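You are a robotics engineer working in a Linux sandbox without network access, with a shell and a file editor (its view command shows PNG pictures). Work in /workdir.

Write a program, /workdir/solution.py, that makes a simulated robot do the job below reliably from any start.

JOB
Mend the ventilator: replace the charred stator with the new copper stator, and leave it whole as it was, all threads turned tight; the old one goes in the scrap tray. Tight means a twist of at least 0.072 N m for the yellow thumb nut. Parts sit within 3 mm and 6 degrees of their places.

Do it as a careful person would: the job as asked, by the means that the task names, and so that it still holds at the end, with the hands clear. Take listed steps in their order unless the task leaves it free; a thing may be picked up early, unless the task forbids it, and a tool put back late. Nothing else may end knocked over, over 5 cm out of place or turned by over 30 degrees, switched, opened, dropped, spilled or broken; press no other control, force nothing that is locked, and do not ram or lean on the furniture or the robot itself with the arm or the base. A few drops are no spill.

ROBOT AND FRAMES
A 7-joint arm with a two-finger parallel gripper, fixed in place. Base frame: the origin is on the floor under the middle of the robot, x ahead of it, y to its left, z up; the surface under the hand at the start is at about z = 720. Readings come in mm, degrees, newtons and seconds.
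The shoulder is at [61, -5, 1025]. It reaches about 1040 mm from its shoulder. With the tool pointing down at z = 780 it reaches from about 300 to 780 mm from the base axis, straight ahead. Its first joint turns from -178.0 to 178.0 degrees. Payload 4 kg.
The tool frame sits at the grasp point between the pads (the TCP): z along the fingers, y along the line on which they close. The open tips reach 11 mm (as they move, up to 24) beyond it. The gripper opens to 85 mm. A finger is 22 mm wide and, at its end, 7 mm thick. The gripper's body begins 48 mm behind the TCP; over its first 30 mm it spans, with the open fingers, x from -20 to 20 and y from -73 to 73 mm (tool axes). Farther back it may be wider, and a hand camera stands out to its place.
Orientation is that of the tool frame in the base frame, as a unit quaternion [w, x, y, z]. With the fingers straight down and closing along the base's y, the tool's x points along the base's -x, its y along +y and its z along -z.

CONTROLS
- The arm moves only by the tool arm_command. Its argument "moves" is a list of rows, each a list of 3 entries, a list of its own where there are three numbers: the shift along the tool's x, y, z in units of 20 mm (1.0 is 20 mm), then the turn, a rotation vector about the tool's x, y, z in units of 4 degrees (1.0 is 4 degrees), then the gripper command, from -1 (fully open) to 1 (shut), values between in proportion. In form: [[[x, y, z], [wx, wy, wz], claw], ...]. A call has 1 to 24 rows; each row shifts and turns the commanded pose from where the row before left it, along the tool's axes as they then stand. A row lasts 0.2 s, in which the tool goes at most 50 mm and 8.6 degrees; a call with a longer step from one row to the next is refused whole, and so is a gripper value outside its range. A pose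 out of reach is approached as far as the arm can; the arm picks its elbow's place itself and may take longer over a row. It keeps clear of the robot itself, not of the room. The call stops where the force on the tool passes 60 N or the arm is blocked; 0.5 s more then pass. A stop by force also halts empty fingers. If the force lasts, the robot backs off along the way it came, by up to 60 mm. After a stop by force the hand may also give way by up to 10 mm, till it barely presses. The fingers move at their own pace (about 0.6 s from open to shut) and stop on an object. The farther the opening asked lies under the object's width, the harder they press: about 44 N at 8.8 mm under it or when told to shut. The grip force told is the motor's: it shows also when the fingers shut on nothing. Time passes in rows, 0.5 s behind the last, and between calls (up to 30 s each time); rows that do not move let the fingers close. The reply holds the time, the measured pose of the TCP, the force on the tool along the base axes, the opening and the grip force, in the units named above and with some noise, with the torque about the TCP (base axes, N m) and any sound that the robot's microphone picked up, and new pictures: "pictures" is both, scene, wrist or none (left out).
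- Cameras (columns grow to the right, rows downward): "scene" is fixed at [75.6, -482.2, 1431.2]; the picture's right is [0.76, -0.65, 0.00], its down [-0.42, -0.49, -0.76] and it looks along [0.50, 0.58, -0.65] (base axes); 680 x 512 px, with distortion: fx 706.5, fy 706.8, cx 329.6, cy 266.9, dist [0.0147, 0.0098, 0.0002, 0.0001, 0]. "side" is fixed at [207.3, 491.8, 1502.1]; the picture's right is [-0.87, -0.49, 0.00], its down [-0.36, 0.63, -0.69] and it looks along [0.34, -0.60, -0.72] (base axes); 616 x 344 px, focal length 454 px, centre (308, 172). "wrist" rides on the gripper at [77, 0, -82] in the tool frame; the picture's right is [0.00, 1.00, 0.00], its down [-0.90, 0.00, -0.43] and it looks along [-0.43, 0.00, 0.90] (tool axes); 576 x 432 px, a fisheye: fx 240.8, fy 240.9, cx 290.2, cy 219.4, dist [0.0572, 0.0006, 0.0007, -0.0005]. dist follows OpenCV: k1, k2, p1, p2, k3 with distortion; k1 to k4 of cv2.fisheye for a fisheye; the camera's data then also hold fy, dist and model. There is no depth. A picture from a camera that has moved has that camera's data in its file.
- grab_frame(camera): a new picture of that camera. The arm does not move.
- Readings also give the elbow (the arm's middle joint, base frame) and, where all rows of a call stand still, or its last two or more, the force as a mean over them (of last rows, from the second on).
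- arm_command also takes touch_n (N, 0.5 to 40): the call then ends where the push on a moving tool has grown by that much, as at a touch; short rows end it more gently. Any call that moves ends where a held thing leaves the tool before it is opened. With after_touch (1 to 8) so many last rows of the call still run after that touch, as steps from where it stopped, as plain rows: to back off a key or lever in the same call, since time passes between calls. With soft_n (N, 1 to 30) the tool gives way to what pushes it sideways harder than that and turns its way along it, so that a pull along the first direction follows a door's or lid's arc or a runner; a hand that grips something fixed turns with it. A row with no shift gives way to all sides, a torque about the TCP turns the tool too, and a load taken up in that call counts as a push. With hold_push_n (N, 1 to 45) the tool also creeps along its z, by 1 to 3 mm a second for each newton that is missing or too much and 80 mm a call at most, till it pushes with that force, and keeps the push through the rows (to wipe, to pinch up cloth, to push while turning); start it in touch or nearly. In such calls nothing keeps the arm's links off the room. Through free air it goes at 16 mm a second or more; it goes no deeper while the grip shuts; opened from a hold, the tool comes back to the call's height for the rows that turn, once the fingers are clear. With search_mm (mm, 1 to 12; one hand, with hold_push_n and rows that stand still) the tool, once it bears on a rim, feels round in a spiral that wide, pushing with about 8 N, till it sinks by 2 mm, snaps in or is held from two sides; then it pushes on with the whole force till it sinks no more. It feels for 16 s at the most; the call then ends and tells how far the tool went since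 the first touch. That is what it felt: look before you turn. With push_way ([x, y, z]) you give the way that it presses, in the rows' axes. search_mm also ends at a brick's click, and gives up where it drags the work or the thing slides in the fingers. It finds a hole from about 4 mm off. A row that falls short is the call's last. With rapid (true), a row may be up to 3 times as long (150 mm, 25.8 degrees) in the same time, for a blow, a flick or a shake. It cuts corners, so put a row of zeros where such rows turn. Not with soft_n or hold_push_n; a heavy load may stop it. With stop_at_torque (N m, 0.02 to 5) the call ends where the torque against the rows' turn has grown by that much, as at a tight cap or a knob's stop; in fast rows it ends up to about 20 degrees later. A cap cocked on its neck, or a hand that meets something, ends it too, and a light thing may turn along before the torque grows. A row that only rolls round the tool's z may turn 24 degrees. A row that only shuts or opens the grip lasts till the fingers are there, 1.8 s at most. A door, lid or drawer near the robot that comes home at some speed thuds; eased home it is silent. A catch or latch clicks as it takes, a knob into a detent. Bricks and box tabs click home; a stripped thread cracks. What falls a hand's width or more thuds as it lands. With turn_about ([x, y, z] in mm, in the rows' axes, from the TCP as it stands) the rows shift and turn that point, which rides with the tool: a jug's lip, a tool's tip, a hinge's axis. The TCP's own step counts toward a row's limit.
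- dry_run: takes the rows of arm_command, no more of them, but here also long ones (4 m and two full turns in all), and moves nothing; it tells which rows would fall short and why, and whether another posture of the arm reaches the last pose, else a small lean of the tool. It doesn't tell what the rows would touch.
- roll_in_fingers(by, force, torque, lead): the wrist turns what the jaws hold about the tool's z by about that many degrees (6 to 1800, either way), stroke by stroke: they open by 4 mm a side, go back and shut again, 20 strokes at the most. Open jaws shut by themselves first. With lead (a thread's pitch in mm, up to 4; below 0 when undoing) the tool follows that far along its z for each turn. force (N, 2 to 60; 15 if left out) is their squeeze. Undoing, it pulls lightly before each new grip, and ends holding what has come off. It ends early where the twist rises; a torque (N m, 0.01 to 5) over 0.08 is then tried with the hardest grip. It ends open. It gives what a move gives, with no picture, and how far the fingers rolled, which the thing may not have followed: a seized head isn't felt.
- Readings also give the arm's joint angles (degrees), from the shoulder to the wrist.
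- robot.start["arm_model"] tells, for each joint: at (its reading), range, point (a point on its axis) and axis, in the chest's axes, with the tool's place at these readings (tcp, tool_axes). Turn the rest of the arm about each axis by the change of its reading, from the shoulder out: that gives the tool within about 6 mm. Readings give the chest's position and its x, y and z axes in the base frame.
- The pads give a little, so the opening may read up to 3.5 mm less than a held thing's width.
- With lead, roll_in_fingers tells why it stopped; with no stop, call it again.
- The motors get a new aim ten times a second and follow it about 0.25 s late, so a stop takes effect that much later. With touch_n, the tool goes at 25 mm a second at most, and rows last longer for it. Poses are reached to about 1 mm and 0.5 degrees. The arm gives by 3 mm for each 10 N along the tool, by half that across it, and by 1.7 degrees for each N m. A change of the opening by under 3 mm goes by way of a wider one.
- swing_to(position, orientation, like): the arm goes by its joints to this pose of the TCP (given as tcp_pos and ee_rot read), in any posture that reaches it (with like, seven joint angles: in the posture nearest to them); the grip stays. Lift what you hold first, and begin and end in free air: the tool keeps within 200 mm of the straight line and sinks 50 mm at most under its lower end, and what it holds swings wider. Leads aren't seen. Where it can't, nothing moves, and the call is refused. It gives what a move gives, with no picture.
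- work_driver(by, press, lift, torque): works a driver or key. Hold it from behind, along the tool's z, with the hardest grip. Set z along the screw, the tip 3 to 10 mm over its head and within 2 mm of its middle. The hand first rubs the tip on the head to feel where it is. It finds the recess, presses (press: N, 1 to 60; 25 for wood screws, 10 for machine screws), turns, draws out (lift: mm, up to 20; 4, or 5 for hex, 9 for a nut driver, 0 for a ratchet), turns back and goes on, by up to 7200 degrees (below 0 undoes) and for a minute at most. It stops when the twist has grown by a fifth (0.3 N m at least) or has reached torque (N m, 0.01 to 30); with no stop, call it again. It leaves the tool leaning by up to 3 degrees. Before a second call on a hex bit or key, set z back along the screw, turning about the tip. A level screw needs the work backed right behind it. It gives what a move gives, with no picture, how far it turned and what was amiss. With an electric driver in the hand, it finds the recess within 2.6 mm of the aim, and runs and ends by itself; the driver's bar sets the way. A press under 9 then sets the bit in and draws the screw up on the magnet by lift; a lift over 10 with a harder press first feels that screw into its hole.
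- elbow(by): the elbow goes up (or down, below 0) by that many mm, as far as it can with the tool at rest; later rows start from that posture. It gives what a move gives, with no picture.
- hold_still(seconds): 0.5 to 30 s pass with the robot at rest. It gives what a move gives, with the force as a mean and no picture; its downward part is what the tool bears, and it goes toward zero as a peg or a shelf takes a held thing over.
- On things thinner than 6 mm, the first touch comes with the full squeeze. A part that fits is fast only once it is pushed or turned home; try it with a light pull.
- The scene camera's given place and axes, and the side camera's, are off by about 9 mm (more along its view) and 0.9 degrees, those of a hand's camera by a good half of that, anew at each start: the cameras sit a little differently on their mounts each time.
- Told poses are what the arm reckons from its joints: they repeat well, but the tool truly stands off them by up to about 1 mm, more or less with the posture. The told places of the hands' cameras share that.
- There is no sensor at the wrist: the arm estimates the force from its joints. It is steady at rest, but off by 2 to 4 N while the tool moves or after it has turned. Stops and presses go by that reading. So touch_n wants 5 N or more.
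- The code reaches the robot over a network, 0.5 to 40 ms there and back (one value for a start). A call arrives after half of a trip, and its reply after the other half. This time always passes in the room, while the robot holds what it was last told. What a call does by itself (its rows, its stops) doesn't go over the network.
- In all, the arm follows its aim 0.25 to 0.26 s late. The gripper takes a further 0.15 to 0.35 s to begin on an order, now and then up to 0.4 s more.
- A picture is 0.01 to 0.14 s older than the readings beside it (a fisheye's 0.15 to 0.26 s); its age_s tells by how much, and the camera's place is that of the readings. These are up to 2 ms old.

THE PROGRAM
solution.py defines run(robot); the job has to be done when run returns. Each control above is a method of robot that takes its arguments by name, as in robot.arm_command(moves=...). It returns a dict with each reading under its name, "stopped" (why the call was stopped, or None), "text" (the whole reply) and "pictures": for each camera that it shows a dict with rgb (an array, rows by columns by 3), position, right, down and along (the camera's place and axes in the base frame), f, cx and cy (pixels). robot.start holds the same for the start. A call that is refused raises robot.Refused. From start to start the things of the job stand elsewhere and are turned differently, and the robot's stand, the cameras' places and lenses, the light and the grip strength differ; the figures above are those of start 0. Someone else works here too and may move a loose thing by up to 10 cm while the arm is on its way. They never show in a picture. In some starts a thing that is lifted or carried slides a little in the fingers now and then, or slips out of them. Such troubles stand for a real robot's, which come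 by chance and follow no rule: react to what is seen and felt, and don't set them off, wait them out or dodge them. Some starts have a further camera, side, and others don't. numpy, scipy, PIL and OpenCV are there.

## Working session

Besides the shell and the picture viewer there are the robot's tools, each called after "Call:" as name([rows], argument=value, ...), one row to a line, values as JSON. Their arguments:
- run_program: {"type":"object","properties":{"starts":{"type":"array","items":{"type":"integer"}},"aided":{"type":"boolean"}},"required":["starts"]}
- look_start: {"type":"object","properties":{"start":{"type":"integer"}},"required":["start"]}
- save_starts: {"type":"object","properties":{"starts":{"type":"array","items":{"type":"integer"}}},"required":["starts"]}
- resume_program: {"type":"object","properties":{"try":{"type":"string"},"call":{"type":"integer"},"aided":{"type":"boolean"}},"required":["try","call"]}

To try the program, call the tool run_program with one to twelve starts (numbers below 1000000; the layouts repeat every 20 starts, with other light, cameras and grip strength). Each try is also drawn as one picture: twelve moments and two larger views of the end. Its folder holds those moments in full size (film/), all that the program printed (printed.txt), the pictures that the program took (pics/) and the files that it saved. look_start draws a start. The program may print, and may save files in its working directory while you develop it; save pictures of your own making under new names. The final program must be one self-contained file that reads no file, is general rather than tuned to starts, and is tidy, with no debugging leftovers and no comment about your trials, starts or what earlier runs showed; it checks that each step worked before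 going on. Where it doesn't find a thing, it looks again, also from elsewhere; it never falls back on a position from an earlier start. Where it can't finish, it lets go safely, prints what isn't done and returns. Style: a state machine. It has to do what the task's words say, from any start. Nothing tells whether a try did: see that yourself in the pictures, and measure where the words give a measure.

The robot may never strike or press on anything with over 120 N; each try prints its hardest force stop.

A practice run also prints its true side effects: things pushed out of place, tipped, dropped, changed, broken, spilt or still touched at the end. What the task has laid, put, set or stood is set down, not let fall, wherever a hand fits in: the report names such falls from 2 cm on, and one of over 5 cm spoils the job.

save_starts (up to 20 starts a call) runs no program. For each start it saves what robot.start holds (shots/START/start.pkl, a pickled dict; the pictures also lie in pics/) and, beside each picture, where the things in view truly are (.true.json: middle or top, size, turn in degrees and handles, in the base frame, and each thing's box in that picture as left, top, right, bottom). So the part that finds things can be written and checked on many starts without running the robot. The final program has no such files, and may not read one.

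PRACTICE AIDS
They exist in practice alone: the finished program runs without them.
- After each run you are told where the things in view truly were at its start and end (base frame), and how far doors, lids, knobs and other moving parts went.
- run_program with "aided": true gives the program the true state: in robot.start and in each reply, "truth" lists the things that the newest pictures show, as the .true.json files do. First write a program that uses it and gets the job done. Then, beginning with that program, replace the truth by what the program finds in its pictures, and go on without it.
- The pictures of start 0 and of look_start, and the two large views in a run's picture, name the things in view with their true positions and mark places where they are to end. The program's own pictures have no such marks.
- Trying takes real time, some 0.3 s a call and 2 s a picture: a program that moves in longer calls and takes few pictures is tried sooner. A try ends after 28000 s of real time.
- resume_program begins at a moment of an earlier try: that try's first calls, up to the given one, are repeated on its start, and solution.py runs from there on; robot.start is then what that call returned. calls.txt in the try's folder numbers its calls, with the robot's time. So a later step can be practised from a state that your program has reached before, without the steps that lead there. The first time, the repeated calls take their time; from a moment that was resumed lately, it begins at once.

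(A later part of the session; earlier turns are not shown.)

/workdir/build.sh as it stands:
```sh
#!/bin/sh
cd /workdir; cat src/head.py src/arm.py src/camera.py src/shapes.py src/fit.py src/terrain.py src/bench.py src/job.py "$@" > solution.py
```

```bash
cd /workdir && cat src/bench.py
```

```text
# ---------------------------------------------------------------- looking and moving over the table

TABLE_HEIGHT = 720.0  # roughly; it is measured by touch
SEEN = 0.22  # the score that confirms a thing where it is expected
HINTED, SPOTTED, CERTAIN = 0.12, 0.2, 0.36  # stricter scores: worth a closer look; found; beyond doubt
FREE_AIR = np.array([430.0, 0.0, TABLE_HEIGHT + 330])
HOVER = 45.0  # above a grasp, for the last look
CRUISE = 125.0  # above the table, for the lowest point of hand and load on longer ways
HANDY_YAW = 135.0  # against the arm's bearing
LOOKOUTS = [(0, -130, 90), (0, 290, 90), (-20, 0, 180), (40, -300, 240), (110, 200, 150), (110, -150, 180)]


def likeliest(poses):
    """The first pose that is beyond doubt, or else the best."""
    found = []
    for pose in poses:
        if pose.score > CERTAIN:
            return pose
        found.append(pose)
    return max(found, key=lambda pose: pose.score)


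class Bench:
    """What is known to stand on the table, and how the hand looks at it and moves over it."""

    def __init__(self, robot):
        self.arm, self.mount, self.terrain = Arm(robot), np.zeros(6), None
        self.poses = {}  # where each thing that is not in the hand was last seen
        self.lost = {}  # the last known pose of each thing that is no longer there
        self.shaken = set()  # the things that may lie any way up, until they have been inspected
        self.sweeps = collections.Counter()  # how often the whole table was searched for each thing
        self.seats = {}  # where each part belongs on the ventilator
        self.load = self.held = None  # the part in the hand, and its pose in tool axes

    # What is known

    @property
    def centre(self):
        return self.poses["frame"].origin

    def carried(self):
        return Pose(self.arm.axes @ self.held.axes, self.arm.pos + self.arm.axes @ self.held.origin)

    def in_tool_axes(self, pose):
        return Pose(self.arm.axes.T @ pose.axes, self.arm.axes.T @ (pose.origin - self.arm.pos))

    def take(self, name):
        self.terrain.vacate(self.poses[name].points(cloud(KINDS[name])))
        self.load, self.held = name, self.in_tool_axes(self.poses.pop(name))
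        self.arm.gripped = self.arm.width

    def put(self, pose):
        self.poses[self.load] = pose
        self.load, self.arm.gripped = None, 0.0

    def lose(self, name):
        self.lost[name] = self.poses.pop(name)
        self.shaken.add(name)

    def clouds(self, *skip):
        poses = {**self.poses, self.load: self.carried()} if self.load else self.poses
        return [pose.points(cloud(KINDS[name])) for name, pose in poses.items() if name not in skip]

    def heights(self, *skip):
        return np.maximum(self.terrain.strangers(self.clouds(self.load)),
                          self.terrain.relief(self.clouds(self.load, *skip)))

    def on_spindle(self, name, pose):
        """Whether a part is upright on its shaft or studs, at whatever height."""
        return name in self.seats and not pose.toppled and apart(pose.origin, self.seats[name].origin) < 3

    def whereabouts(self, name):
        pose = self.poses[name]
        if self.on_spindle(name, pose):
            seat, period = self.seats[name], 90 if "stator" in name else KINDS[name].period
            askew = period and abs(wrap(pose.yaw - seat.yaw, period)) > 6
            return "astray" if askew or abs(pose.origin[2] - seat.origin[2]) > 3.5 else "ventilator"
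        if pose.toppled:
            return "astray"
        return next((home for home, near in (("rest", 5), ("tray", 25))
                     if home in self.poses and apart(pose.origin, self.poses[home].origin) < near), "table")

    # Moving

    def body(self, width):
        """Points all over the hand and its load, in tool axes."""
        if self.load:
            return np.concatenate([hand_cloud(round(self.arm.gripped)), self.held.points(cloud(KINDS[self.load]))])
        return hand_cloud(round(width))

    def cleared(self, hand):
        """The pose, raised until it is clear of everything and lowered into reach."""
        floor = self.terrain.floor(widen(self.heights(), 2), hand, self.body(hand.width))
        return hand.at_height(min(max(hand.pos[2], floor + 6), self.arm.ceiling(hand)))

    def route(self, goal):
        """The way up, across and down to a pose; round tall things if the straight way leads over them."""
        arm, start, heights, body = self.arm, self.arm.aim, widen(self.heights(), 3), self.body(goal.width)
        detours, routes = [[]], []
        if apart(start.pos, goal.pos) > 60:
            early, late = (replace(hand, pos=hand.pos - 120 * spin(arm.bearing(hand.pos))[:, 0])
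                           for hand in (start, goal))
            detours += [[early], [late], [early, late]]
        for detour in detours:
            path = [start]
            for corner in (*detour, goal):
                count = int(max(apart(corner.pos, path[-1].pos) / 35, abs(corner.yaw - path[-1].yaw) / 7,
                                abs(corner.pitch - path[-1].pitch) / 7)) + 1
                path += [path[-1].towards(corner, (index + 1) / count) for index in range(count)]
            floors = np.array([self.terrain.floor(heights, hand, body) + 6 for hand in path])
            ceilings = np.array([arm.ceiling(hand) for hand in path])
            cruise = self.terrain.level + CRUISE - (body @ goal.axes.T)[:, 2].min() if len(detours) > 1 else 0
            levels = np.minimum(np.maximum([hand.pos[2] for hand in path], max(floors.max(), cruise)), ceilings)
            routes.append((35 * len(path) + 4 * floors.max() + 100 * (floors - levels).clip(0).max(),
                           [hand.at_height(z) for hand, z in zip(path, levels)]))
        return [*min(routes, key=lambda route: route[0])[1], goal]

    def travel(self, goal):
        arm = self.arm
        if arm.strained and not self.load:
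            with contextlib.suppress(Setback):
                arm.to_height(min(FREE_AIR[2], arm.ceiling(arm.aim)))
            arm.swing(FREE_AIR)
        if np.linalg.norm(arm.pos - arm.aim.pos) > 2.5:
            arm.resync()
        path = self.route(goal)
        if not self.load and goal.width != arm.aim.width:
            arm.move(path[0])
            arm.aim = replace(arm.aim, width=goal.width)
        arm.move(*path)

    def hand_at(self, point, offset, yaw, pitch=0.0, width=0.0):
        """The hand that has a point at an offset (tool axes) from its TCP."""
        middle = self.arm.bearing(point) + 180
        return Hand(point - attitude(yaw, pitch) @ offset, middle + wrap(yaw - middle), pitch, min(width, 85.0))

    def awkwardness(self, hand, maps):
        """Grows as the wrist leaves its handy yaw, and steeply as the fingers or the camera lack room."""
        turn = hand.yaw - self.arm.bearing(hand.pos)
        lacks = [self.terrain.floor(heights, hand, hand_cloud(round(hand.width))) - hand.pos[2] for heights in maps]
        strain = abs(abs(turn - 180) - 90) if hand.pitch > 30 else abs(turn - HANDY_YAW)
        return (strain + np.clip(lacks, 0, 30) @ [60, 6]
                + 1000 * (not 25 < turn < 310) + 5000 * (self.arm.ceiling(hand) < hand.pos[2]))

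    def room_maps(self, *skip):
        heights = self.heights(*skip)
        return widen(heights, 1), widen(heights, 4)

    def in_reach(self, hand):
        return abs(hand.pitch) < 10 or self.arm.can_follow(self.route(hand))

    def first_in_reach(self, hands):
        refused = []
        for hand in hands:
            if not any(apart(hand.pos, other.pos) < 50 and abs(hand.yaw - other.yaw) < 20 for other in refused):
                if self.in_reach(hand):
                    return hand
                refused.append(hand)
        raise Setback("there is no room for it within reach")

    def handiest(self, hands, *skip):
        maps = self.room_maps(*skip)
        return self.first_in_reach(sorted(hands, key=lambda hand: self.awkwardness(hand, maps)))

    def stack(self):
        return [name for name, pose in self.poses.items() if name == "frame" or self.on_spindle(name, pose)]

    def free_places(self, radius, hands_at):
        """The hands that hands_at offers for bare places on the table, the best first."""
        terrain, maps = self.terrain, self.room_maps()
        gap, inland = (cv2.distanceTransform(np.uint8(area), cv2.DIST_L2, 5) * terrain.CELL
                       for area in (maps[0] == 0, terrain.top()))
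        reach = apart(terrain.grid, self.arm.shoulder)
        cramped = sum(lack.clip(0) for lack in (radius + 20 - gap, radius + 35 - inland, 310 - reach, reach - 640))
        costs = (apart(terrain.grid, self.centre) + 2 * (130 - inland).clip(0) + 3 * (radius + 45 - gap).clip(0)
                 + 30 * cramped)
        free = (gap > radius - 2) & (inland > radius / 2 + 15) & (reach > 260) & (reach < 700)
        free[1::2] = free[:, 1::2] = False
        offers, serial = [], itertools.count()
        for cost, place in [*sorted(zip(costs[free], terrain.grid[free]), key=lambda pair: pair[0]), (np.inf, None)]:
            while offers and offers[0][0] <= cost:
                yield heapq.heappop(offers)[-1]
            for hand in hands_at(place) if cost < np.inf else ():
                heapq.heappush(offers, (cost + self.awkwardness(hand, maps), next(serial), hand))

    # Looking

    def look(self):
        view = View(self.arm.picture(), (self.arm.pos, self.arm.axes, self.arm.width), self.mount)
        if self.terrain:
            self.terrain.update(view.without(self.clouds()))
        return view

    def overlook(self, place, turn, height, lead=50):
        """A pose from which the camera sees a place past the fingers and their load; the less lead, the more aslant."""
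        hand = self.hand_at(place, lead * X, self.arm.bearing(place) + turn, width=85)
        return self.cleared(hand.at_height(self.terrain.level + height))

    def lookout(self, x, y, yaw):
        hand = Hand(self.centre + [x, y, 250], yaw, width=85.0)
        return hand.at_height(min(hand.pos[2], self.arm.ceiling(hand)))

    def unhidden(self, name, views, guess):
        """The views, blind where something stands higher than a thing."""
        top = guess.points(cloud(KINDS[name]))[:, 2].max()
        above = [other[other[:, 2] > top + 1] for other in self.clouds(name, "frame")]
        return [view.without(other for other in above if len(other)) for view in views]

    def recognise(self, name, views, guess):
        """The pose near a guess that fits the views best."""
        kind, views = KINDS[name], self.unhidden(name, views, guess)
        if self.on_spindle(name, guess):
            seat, reach = self.seats[name], (kind.entry - kind.seat) // 2 + 6
            poses = [Pose(axes @ seat.axes, seat.origin + (reach - 6) * Z) for axes in ways_to_lie(kind, False)]
            return best_fit(views, kind, poses, [Z], reach)
        poses = [guess] if guess.tilt > 5 else [resting(kind, axes, footing(kind, guess))
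                                                for axes in ways_to_lie(kind, False)]
        return best_fit(views, kind, poses, [X, Y], 8)

    def inspect(self, name):
        """Finds out from views all round it which way up a thing lies, and whether it leans on something."""
        kind, place = KINDS[name], footing(KINDS[name], self.poses[name])
        views = [self.look_from(self.overlook(place, turn, 85, -30)) for turn in (285, 205, 125, 45)]
        views = self.unhidden(name, views, self.poses[name])
        lying = loose_fit(views, kind, ways_to_lie(kind, True), place, 12, 8)
        guesses = [lying] + ([] if kind is NUT else tumbled(views, kind, place))
        leaning = max((judged(views, kind, refine(views, kind, guess, [X, Y, Z], [X, Y, Z])) for guess in guesses),
                      key=lambda pose: pose.score)
        self.poses[name] = leaning if leaning.score > lying.score + 0.05 else lying
        self.shaken.discard(name)
        if self.poses[name].score < SPOTTED:
            self.lose(name)

    def sightings(self, name, views, near, reach):
        """The likeliest pose of a thing within reach of a point, for each place where it could rest."""
        kind, terrain = KINDS[name], self.terrain
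        if name in self.seats and name in self.lost and apart(self.lost[name].origin, self.centre) < 80:
            yield self.recognise(name, views, self.seats[name])
        area = terrain.top() & (widen(terrain.strangers(self.clouds(self.load)) > 45, 4) == 0)
        views = [terrain.confined(view, area) for view in views]
        area &= apart(terrain.grid, near) < reach
        floors = [(None, 0.0, area)]
        if name == "rotor":
            floors.append(("rest", REST_SEAT, area))
        if name in self.lost and kind.seat:
            floors += [(support, rise, area & (apart(terrain.grid, self.poses[support].origin) < radius))
                       for support, rise, radius in (("frame", PLATE_HEIGHT, 72), ("tray", TRAY_FLOOR, 55))
                       if support in self.poses]
        for support, rise, cells in floors:
            ground = terrain.grid + rise * Z
            ground[~cells, 2] = np.nan
            others = self.clouds(support)
            ways = ways_to_lie(kind, name in self.shaken and support != "rest")
            yield spot([view.without(others) for view in views], kind, ground, ways)

    def pick_out(self, name, views, near, reach=np.inf, least=SPOTTED):
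        """Notes where a thing is, if the views show it."""
        best = likeliest(self.sightings(name, views, near, reach))
        if best.score > least:
            self.poses[name] = best
            self.lost.pop(name, None)
        return name in self.poses

    def look_from(self, hand):
        self.travel(hand)
        return self.look()

    def search(self, name):
        """Looks for a thing: round the place where it was, then all over the table."""
        views = []
        if name in self.lost:
            place = self.lost[name].origin
            views = [self.look_from(self.overlook(place, turn, 200)) for turn in (240, 160, 80)]
            if self.pick_out(name, views, place, 170):
                return
        self.sweeps[name] += 1
        for lookouts, least in ((LOOKOUTS[:3], SPOTTED), (LOOKOUTS[3:], HINTED)) if self.sweeps[name] < 6 else ():
            views += [self.look_from(self.cleared(self.lookout(*lookout))) for lookout in lookouts]
            if self.pick_out(name, views, self.centre, least=least):
                return
        raise Setback(f"the {name} is nowhere to be seen")

    def find(self, name, viewpoint):
        """Takes a thing's pose from a close look, at the viewpoint that suits where it turns out to be."""
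        seen = False
        for _ in range(8):
            if name not in self.poses:
                self.search(name)
            if name in self.shaken and KINDS[name].sides and not self.on_spindle(name, self.poses[name]):
                self.inspect(name)
                continue
            hand, aim = viewpoint(), self.arm.aim
            if np.linalg.norm(hand.pos - aim.pos) > 8 or abs(hand.yaw - aim.yaw) + abs(hand.pitch - aim.pitch) > 10:
                self.travel(hand)
            elif seen:
                return
            pose = self.recognise(name, [self.look()], self.poses[name])
            if pose.score < SEEN:
                self.lose(name)
            elif seen and apart(pose.origin, self.poses[name].origin) < 3:
                self.poses[name] = pose
                return
            else:
                self.poses[name] = pose
            seen = name in self.poses
        raise Setback(f"the {name} is not where it seems to be")

    # Getting to know the table

    def set_up(self, impeller, level):
        """Starts the map afresh from the impeller's pose."""
        centre = np.r_[impeller.origin[:2], level]
        self.terrain = Terrain(centre)
        self.seats = {name: Pose(impeller.axes, centre + KINDS[name].seat * Z)
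                      for name in ("cap", "impeller", "collar", "rotor")}
        self.poses = {"frame": Pose(np.eye(3), centre), **self.seats}

    def sight_impeller(self):
        kind = KINDS["impeller"]
        self.arm.swing(FREE_AIR)

        def sighting(place):
            self.arm.move(Hand(place, 90.0))
            ground = ground_grid(place + 100 * X, 400, 5, TABLE_HEIGHT + kind.seat)
            return spot([self.look()], kind, ground, ways_to_lie(kind, False))

        pose = likeliest(sighting(FREE_AIR + shift) for shift in (0, [50, 200, 0], [50, -200, 0]))
        if pose.score < SPOTTED:
            raise Setback("the ventilator is nowhere to be seen")
        return pose

    def survey(self):
        """Measures the table, calibrates the hand camera, and finds the ventilator and all that the job needs."""
        arm, self.mount, self.terrain = self.arm, np.zeros(6), None
        impeller = self.sight_impeller()
        self.set_up(impeller, TABLE_HEIGHT)
        views = []
        for lookout in LOOKOUTS[:3]:
            arm.move(self.lookout(*lookout))
            views.append(self.look())

        hand = self.first_in_reach(self.free_places(45, lambda place: [self.hand_at(place, 70 * Z, 180)]))
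        self.travel(hand)
        if not arm.touch_down(TABLE_HEIGHT + tip_reach(0) - 25, 5):
            raise Setback("the table is not where it should be")
        level = arm.pos[2] - tip_reach(0)
        arm.to_height(level + 70)
        views += [self.look_from(self.cleared(replace(hand, yaw=yaw, width=85.0))) for yaw in (255, 180, 105)]

        self.mount = calibrate(views, self.centre, level)
        for view in views:
            view.remount(self.mount)
        impeller = Pose(impeller.axes, impeller.origin + (level - TABLE_HEIGHT) * Z)
        impeller = best_fit(views[2::-1], KINDS["impeller"], [impeller], [X, Y], 20)
        if impeller.score < SEEN:
            raise Setback("the impeller does not show clearly")
        self.set_up(impeller, level)
        for view in views:
            self.terrain.update(view.without(self.clouds()))
        for name in ("tray", "rest", "new stator"):
            if not self.pick_out(name, views, self.centre):
                self.search(name)

    def gauge(self):
        """Takes the ventilator's axis and the line of its studs from the bridge and the two nuts."""
        bridge, nut, bearing = KINDS["bridge"], KINDS["nut 1"], self.arm.bearing(self.centre)
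        views = [self.look_from(self.cleared(self.hand_at(self.centre, 165 * Z, bearing + yaw, width=60)))
                 for yaw in (200, 90, HANDY_YAW)]
        poses = [Pose(axes, self.centre + bridge.seat * Z) for axes in ways_to_lie(bridge, False)]
        arm_way = best_fit(views, bridge, poses, [X, Y], 2).axes[:, 0]
        nuts = [best_fit(views, nut, [Pose(np.eye(3), self.centre + nut.seat * Z + side * STUD_RADIUS * arm_way)],
                         [X, Y], 4) for side in (1, -1)]
        line, middle = nuts[0].origin - nuts[1].origin, (nuts[0].origin + nuts[1].origin) / 2
        if (min(pose.score for pose in nuts) < SEEN or apart(middle, self.centre) > 3
                or abs(np.linalg.norm(line) - 2 * STUD_RADIUS) > 2):
            raise Setback("the nuts do not show clearly")
        self.centre[:2] = middle[:2]
        for seat in self.seats.values():
            seat.origin[:2] = middle[:2]
        for name, side in (("nut 1", 1), ("nut 2", -1), ("bridge", 0), ("old stator", 0), ("new stator", 0)):
            axes = spin(heading(line))
            self.seats[name] = Pose(axes, self.centre + axes @ [side * STUD_RADIUS, 0, KINDS[name].seat])
            self.poses.setdefault(name, self.seats[name])
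```

```bash
cd /workdir && cat src/fit.py
```

```text
# ---------------------------------------------------------------- fitting shapes to pictures


@dataclass
class Pose:
    axes: np.ndarray
    origin: np.ndarray
    score: float = 0.0

    @property
    def yaw(self):
        return heading(self.axes[:, 0])

    @property
    def tilt(self):
        return np.degrees(np.arccos(np.clip(self.axes[2, 2], -1, 1)))

    @property
    def toppled(self):
        return self.tilt > 20

    def points(self, local):
        return self.origin + np.asarray(local, float) @ self.axes.T

    def raised(self, rise):
        return Pose(self.axes, self.origin + rise * Z)


def trace(kind, eye, rays, nearest, farthest):
    """Marches rays to a shape; gives depth, normal and paint ("" for a miss) for each."""
    flat = rays.reshape(-1, 3)
    depth, hit, live = np.full(len(flat), nearest), np.zeros(len(flat), bool), np.arange(len(flat))
    for _ in range(70):
        gap = distance_to(kind, eye + flat[live] * depth[live, None])
        depth[live] += gap
        hit[live[gap < 0.04]] = True
        live = live[(gap >= 0.04) & (depth[live] < farthest)]
    spots = eye + flat[hit] * depth[hit, None]
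    distances, names = zip(*kind.shape(*spots.T))
    normal, paint = np.zeros_like(flat), np.full(len(flat), "", "U8")
    normal[hit] = normals(kind, spots)
    paint[hit] = np.array(names)[np.argmin(distances, axis=0)]
    depth[~hit] = 1e3
    return depth.reshape(rays.shape[:2]), normal.reshape(rays.shape), paint.reshape(rays.shape[:2])


class Sketch:
    """The edges and painted faces that a shape shows to a view, kept as points on the shape."""

    def __init__(self, view, kind, pose, detail=140):
        self.view = view
        hull = pose.points([spin(angle) @ [1.05 * kind.radius, 0, z]
                            for angle in range(0, 360, 30) for z in (0, kind.height)])
        corners, ranges = view.pixels(hull), np.linalg.norm(hull - view.pos, axis=1)
        low, high = np.clip(corners.min(0) - 3, -40, 620), np.clip(corners.max(0) + 3, -40, 620)
        step = max(0.3, np.sqrt(np.prod(np.maximum(high - low, 1))) / detail)
        pixels = np.stack(np.meshgrid(*(np.arange(a, max(b, a + 4 * step), step) for a, b in zip(low, high))), -1)
        eye, rays = (view.pos - pose.origin) @ pose.axes, view.rays(pixels) @ pose.axes
        nearest = max(5.0, ranges.min() - kind.radius - kind.height / 2)
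        depth, normal, paint = trace(kind, eye, rays, nearest, ranges.max() + 2)
        solid, spots = paint != "", eye + rays * depth[..., None]

        layers = np.dstack([1.5 * solid, normal, depth * solid / 25] + [paint == name for name in set(paint[solid])])
        down, right = np.gradient(smooth(layers, 1.2), axis=(0, 1))
        across = np.arctan2(2 * (down * right).sum(2), (right * right - down * down).sum(2))
        points, angles = [], []
        for one, other in ((np.s_[1:], np.s_[:-1]), (np.s_[:, 1:], np.s_[:, :-1])):
            gap = spots[one] - spots[other]
            ledge = np.minimum(np.abs((gap * normal[one]).sum(2)), np.abs((gap * normal[other]).sum(2))) > 1.5
            crease = (normal[one] * normal[other]).sum(2) < 0.85
            edge = (paint[one] != paint[other]) | (solid[one] & (crease | ledge))
            points.append(eye + (rays[one] + rays[other])[edge] / 2 * np.minimum(depth[one], depth[other])[edge, None])
            angles.append(across[one][edge])
        points, angles = np.concatenate(points), np.concatenate(angles)
        shown = view.shows(pose.points(points))
        keep = self.pick(shown, 4 * detail)
        self.edge_points, self.edge_angles = points[keep], angles[keep]
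        self.cover = shown.sum() / max(len(shown), 20)

        keep = self.pick(view.shows(pose.points(spots[solid])), 2 * detail)
        points, names = spots[solid][keep], paint[solid][keep]
        lit = np.clip(normal[solid][keep] @ pose.axes[2], 0.15, 1)
        self.faces = [(name, points[names == name], lit[names == name] / np.sqrt((names == name).sum()))
                      for name in set(names)]

    @staticmethod
    def pick(wanted, count):
        return np.random.default_rng(0).permutation(np.flatnonzero(wanted))[:count]

    def score(self, axes, origins, sigma):
        """How well edges and paints agree with the picture, from 0 to 1, at one origin or an array of them."""
        origins = np.asarray(origins)[..., None, :]
        if self.cover < 0.1 or not self.faces:
            return np.zeros(origins.shape[:-2])
        pixels = self.view.pixels(origins + self.edge_points @ axes.T)
        xx, xy, yy = np.moveaxis(sample(self.view.edges(sigma), pixels), -1, 0)
        aligned = (xx - yy) * np.cos(self.edge_angles) + 2 * xy * np.sin(self.edge_angles)
        strength = np.sqrt(xx + yy + 1e-8)
        edges = (aligned / (strength * (strength + 0.12))).mean(-1)
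        paints = sum(sample(self.view.paint(name), self.view.pixels(origins + points @ axes.T)) @ weights
                     for name, points, weights in self.faces) / sum(weights.sum() for *_, weights in self.faces)
        return edges * (0.4 + 0.6 * paints) + 0.15 * paints


def joint_score(sketches, axes, origins, sigma):
    covers = [sketch.cover for sketch in sketches]
    return sum(s.cover * s.score(axes, origins, sigma) for s in sketches) / max(sum(covers), 0.5)


def scan(views, kind, poses, shifts, reach):
    """Slides each pose over a grid spanned by the shifts; gives the two best places for each, best first."""
    span = np.arange(-reach, reach + 0.1, 2.0)
    offsets = np.array(list(itertools.product(span, repeat=len(shifts)))) @ np.array(shifts)
    found = []
    for pose in poses:
        scores = joint_score([Sketch(view, kind, pose, 45) for view in views], pose.axes, pose.origin + offsets, 2.0)
        for _ in range(2):
            found.append(Pose(pose.axes, pose.origin + offsets[scores.argmax()], scores.max()))
            scores[np.linalg.norm(offsets - offsets[scores.argmax()], axis=1) < 5] = -1
    return sorted(found, key=lambda pose: -pose.score)


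def refine(views, kind, pose, shifts, turns=(), sigmas=(1.6, 0.9)):
    """Polishes a pose by shifts along, and turns about, the given directions."""
    count, middle = len(shifts) + len(turns), kind.height / 2 * Z
    degrees_per_mm = np.degrees(1 / max(kind.radius, kind.height / 2))

    def moved(steps):
        turn = sum((step * degrees_per_mm * axis for step, axis in zip(steps[len(shifts):], turns)), np.zeros(3))
        axes = Rotation.from_rotvec(turn, degrees=True).as_matrix() @ pose.axes
        return axes, pose.points(middle) - axes @ middle + steps[:len(shifts)] @ np.reshape(shifts, (-1, 3))

    for sigma in sigmas:
        sketches = [Sketch(view, kind, pose) for view in views]
        simplex = np.vstack([np.zeros(count), 0.6 * sigma * np.eye(count)])
        best = minimize(lambda steps: -joint_score(sketches, *moved(steps), sigma), simplex[0], method="Nelder-Mead",
                        options={"initial_simplex": simplex, "xatol": 0.04, "fatol": 2e-4, "maxfev": 80 * count})
        pose = Pose(*moved(best.x), -float(best.fun))
    return pose


def resting(kind, axes, place):
    """The pose in which a thing with these axes lies on a surface, its bulk over the place."""
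    points = cloud(kind) @ axes.T
    return Pose(axes, place - np.r_[points[:, :2].mean(0), points[:, 2].min() if axes[2, 2] < 0.9 else 0])


def bulk(kind, pose):
    return pose.points(cloud(kind).mean(0))


def footing(kind, pose):
    """The place on which a thing lies."""
    return np.r_[bulk(kind, pose)[:2], pose.points(cloud(kind))[:, 2].min() if pose.toppled else pose.origin[2]]


def ways_to_lie(kind, toppled):
    """The axes with which a thing can rest on a flat surface."""
    ways = [spin(yaw) for yaw in range(0, kind.period or 1, 15)]
    if toppled:
        ways += [way @ turned(X, 180) for way in ways if kind.flips]
        ways += [spin(yaw) @ turned(X, tilt) @ spin(turn) for yaw in range(0, 360, 15) for tilt, turn in kind.sides]
    return ways


def best_fit(views, kind, poses, shifts, reach):
    """The best match to be had by shifting one of the poses and turning it about the upright."""
    guesses = scan(views[:1], kind, poses, shifts, reach)[:4]
    fits = [refine(views, kind, guess, shifts, yawing(kind, guess))
            for guess in guesses if guess.score >= min(0.6 * guesses[0].score, guesses[0].score)]
    return max(fits, key=lambda pose: pose.score)


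def yawing(kind, pose):
    return [Z] if kind.period or 5 < pose.tilt < 175 else []


def spill(view, kind, pose):
    """How much of a thing's colour lies just outside the outline of a pose."""
    pixels, outside = view.pixels(pose.points(cloud(kind))), np.ones(view.blind.shape, np.uint8)
    columns, rows = np.int32(pixels.round().clip(0, np.array(outside.shape[::-1]) - 1)).T
    outside[rows, columns] = 0
    gap, scale = cv2.distanceTransform(outside, cv2.DIST_L2, 5), view.focal[0] / np.linalg.norm(pose.origin - view.pos)
    inner = 1 + max(kind.radius / 15, 0.7) * scale
    halo = (gap > inner) & (gap < inner + 1 + kind.radius / 6 * scale)
    return view.paint(kind.paint)[halo].sum() / max(halo.sum(), 1)


def socket_shows(views, pose):
    """From -1 to 1: whether the views that face a pose's underside show a dark hole in it."""
    ring, votes = np.array([spin(angle)[:, 0] for angle in range(0, 360, 45)]), []
    for view in views:
        sight = view.pos - pose.origin
        if sight @ pose.axes[:, 2] < -0.35 * np.linalg.norm(sight):
            rim, middle = (sample(view.soft, view.pixels(pose.points(radius * ring + Z)))[:, 0] for radius in (4.5, 1))
            votes.append(np.clip((np.median(rim) - middle.min()) / 0.3 - 1, -0.6, 1))
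    return np.clip(sum(votes), -1, 1)


def judged(views, kind, pose):
    """The pose with a stricter score, for a thing that lies by itself."""
    bonus = 0.12 * socket_shows(views, pose) if kind.socket else 0
    return replace(pose, score=pose.score + bonus - 0.6 * np.mean([spill(view, kind, pose) for view in views]))


def loose_fit(views, kind, ways, place, reach, tries):
    """The best match for a thing that lies by itself near a place, in one of some ways."""
    def polished(guess):
        return judged(views, kind, refine(views, kind, guess, [X, Y], yawing(kind, guess)))

    guesses = []
    for guess in scan(views, kind, [resting(kind, axes, place) for axes in ways], [X, Y], reach):
        if len(guesses) < tries and not any(guess.axes is other.axes for other in guesses):
            guesses.append(guess)
    fits = [polished(guess) for guess in guesses]
    if kind.socket and len(ways) > 1:
        best = max(fits, key=lambda pose: pose.score)
        place = np.r_[bulk(kind, best)[:2], place[2]]
        fits += [polished(resting(kind, axes, place)) for axes in (best.axes @ turned(Y, 180), *ways[:2])]
    return max(fits, key=lambda pose: pose.score)


def tumbled(views, kind, place, count=10):
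    """Some poses, at any tilt, in which a thing near a place lies within its colour in all views."""
    chance, reach, middle = np.random.default_rng(0), 12 + kind.radius / 3 + kind.height / 6, cloud(kind).mean(0)
    body = chance.permutation(cloud(kind))[:60] - middle
    masks = [smooth(0.6 * view.paint(kind.paint) + 0.4 * ~view.table, 1.5) for view in views]

    def fit(axes, middles):
        points = middles[:, None] + body @ axes.transpose(0, 2, 1)
        inside = np.mean([sample(mask, view.pixels(points)) for mask, view in zip(masks, views)], axis=0)
        return (inside ** 2).mean(1) - 0.05 * (place[2] - points[..., 2].min(1)).clip(0)

    axes = Rotation.random(1500, 0).as_matrix()
    middles = place + reach * chance.uniform([-1, -1, 0], 1, (len(axes), 3))
    middles[:, 2] -= (body @ axes[:, 2].T).min(0)
    scores = fit(axes, middles)
    for spread in np.geomspace(1, 0.1, 40):
        keep = np.argsort(-scores)[:max(int(1500 * spread), 200)]
        axes, middles, scores = axes[keep], middles[keep], scores[keep]
        new_axes = Rotation.from_rotvec(chance.normal(0, 0.35 * spread, middles.shape)).as_matrix() @ axes
        new_middles = chance.normal(middles, 5 * spread)
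        new_scores = fit(new_axes, new_middles)
        gain = new_scores > scores
        axes[gain], middles[gain], scores[gain] = new_axes[gain], new_middles[gain], new_scores[gain]
    poses = []
    for index in np.argsort(-scores):
        likenesses = [np.diag(pose.axes.T @ axes[index]) for pose in poses]
        if len(poses) < count and all(z < 0.85 or (kind.period and abs(x) < 0.85) for x, _, z in likenesses):
            poses.append(Pose(axes[index], middles[index] - axes[index] @ middle))
    return poses


def spot(views, kind, ground, ways):
    """Looks for a thing over a grid of ground points (NaN where it cannot be); gives its likeliest pose."""
    valid = np.isfinite(ground[..., 2])
    spots = np.nan_to_num(ground) + min(kind.height * 0.7, 22) * Z
    shown = [view.shows(spots) & valid for view in views]
    seen = sum(sample(view.paint(kind.paint), view.pixels(spots)) * where for view, where in zip(views, shown))
    size = 0.6 * kind.radius / (ground[1, 0, 0] - ground[0, 0, 0])
    density = smooth(seen / np.maximum(sum(shown), 1), max(size, 1))
    peaks = np.argwhere(valid & (density == cv2.dilate(density, np.ones((7, 7)))) & (density > 0.02))
    best = Pose(np.eye(3), spots[0, 0])
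    for peak in sorted(map(tuple, peaks), key=lambda peak: -density[peak])[:5]:
        near = sorted((view for view, where in zip(views, shown) if where[peak]),
                      key=lambda view: np.linalg.norm(view.pos - ground[peak]))[:3]
        if near and best.score < 0.45:
            best = max(best, loose_fit(near, kind, ways, ground[peak], 14, 3), key=lambda pose: pose.score)
    return best
```

```bash
cd /workdir && ./build.sh && grep -c "dev\|detail.txt\|truth" solution.py; grep -n "dev\|detail.txt\|truth\|open(" solution.py; md5sum solution.py
```

```text
0
523c2573ebe6d728c881b64cfaa1889b  solution.py
```

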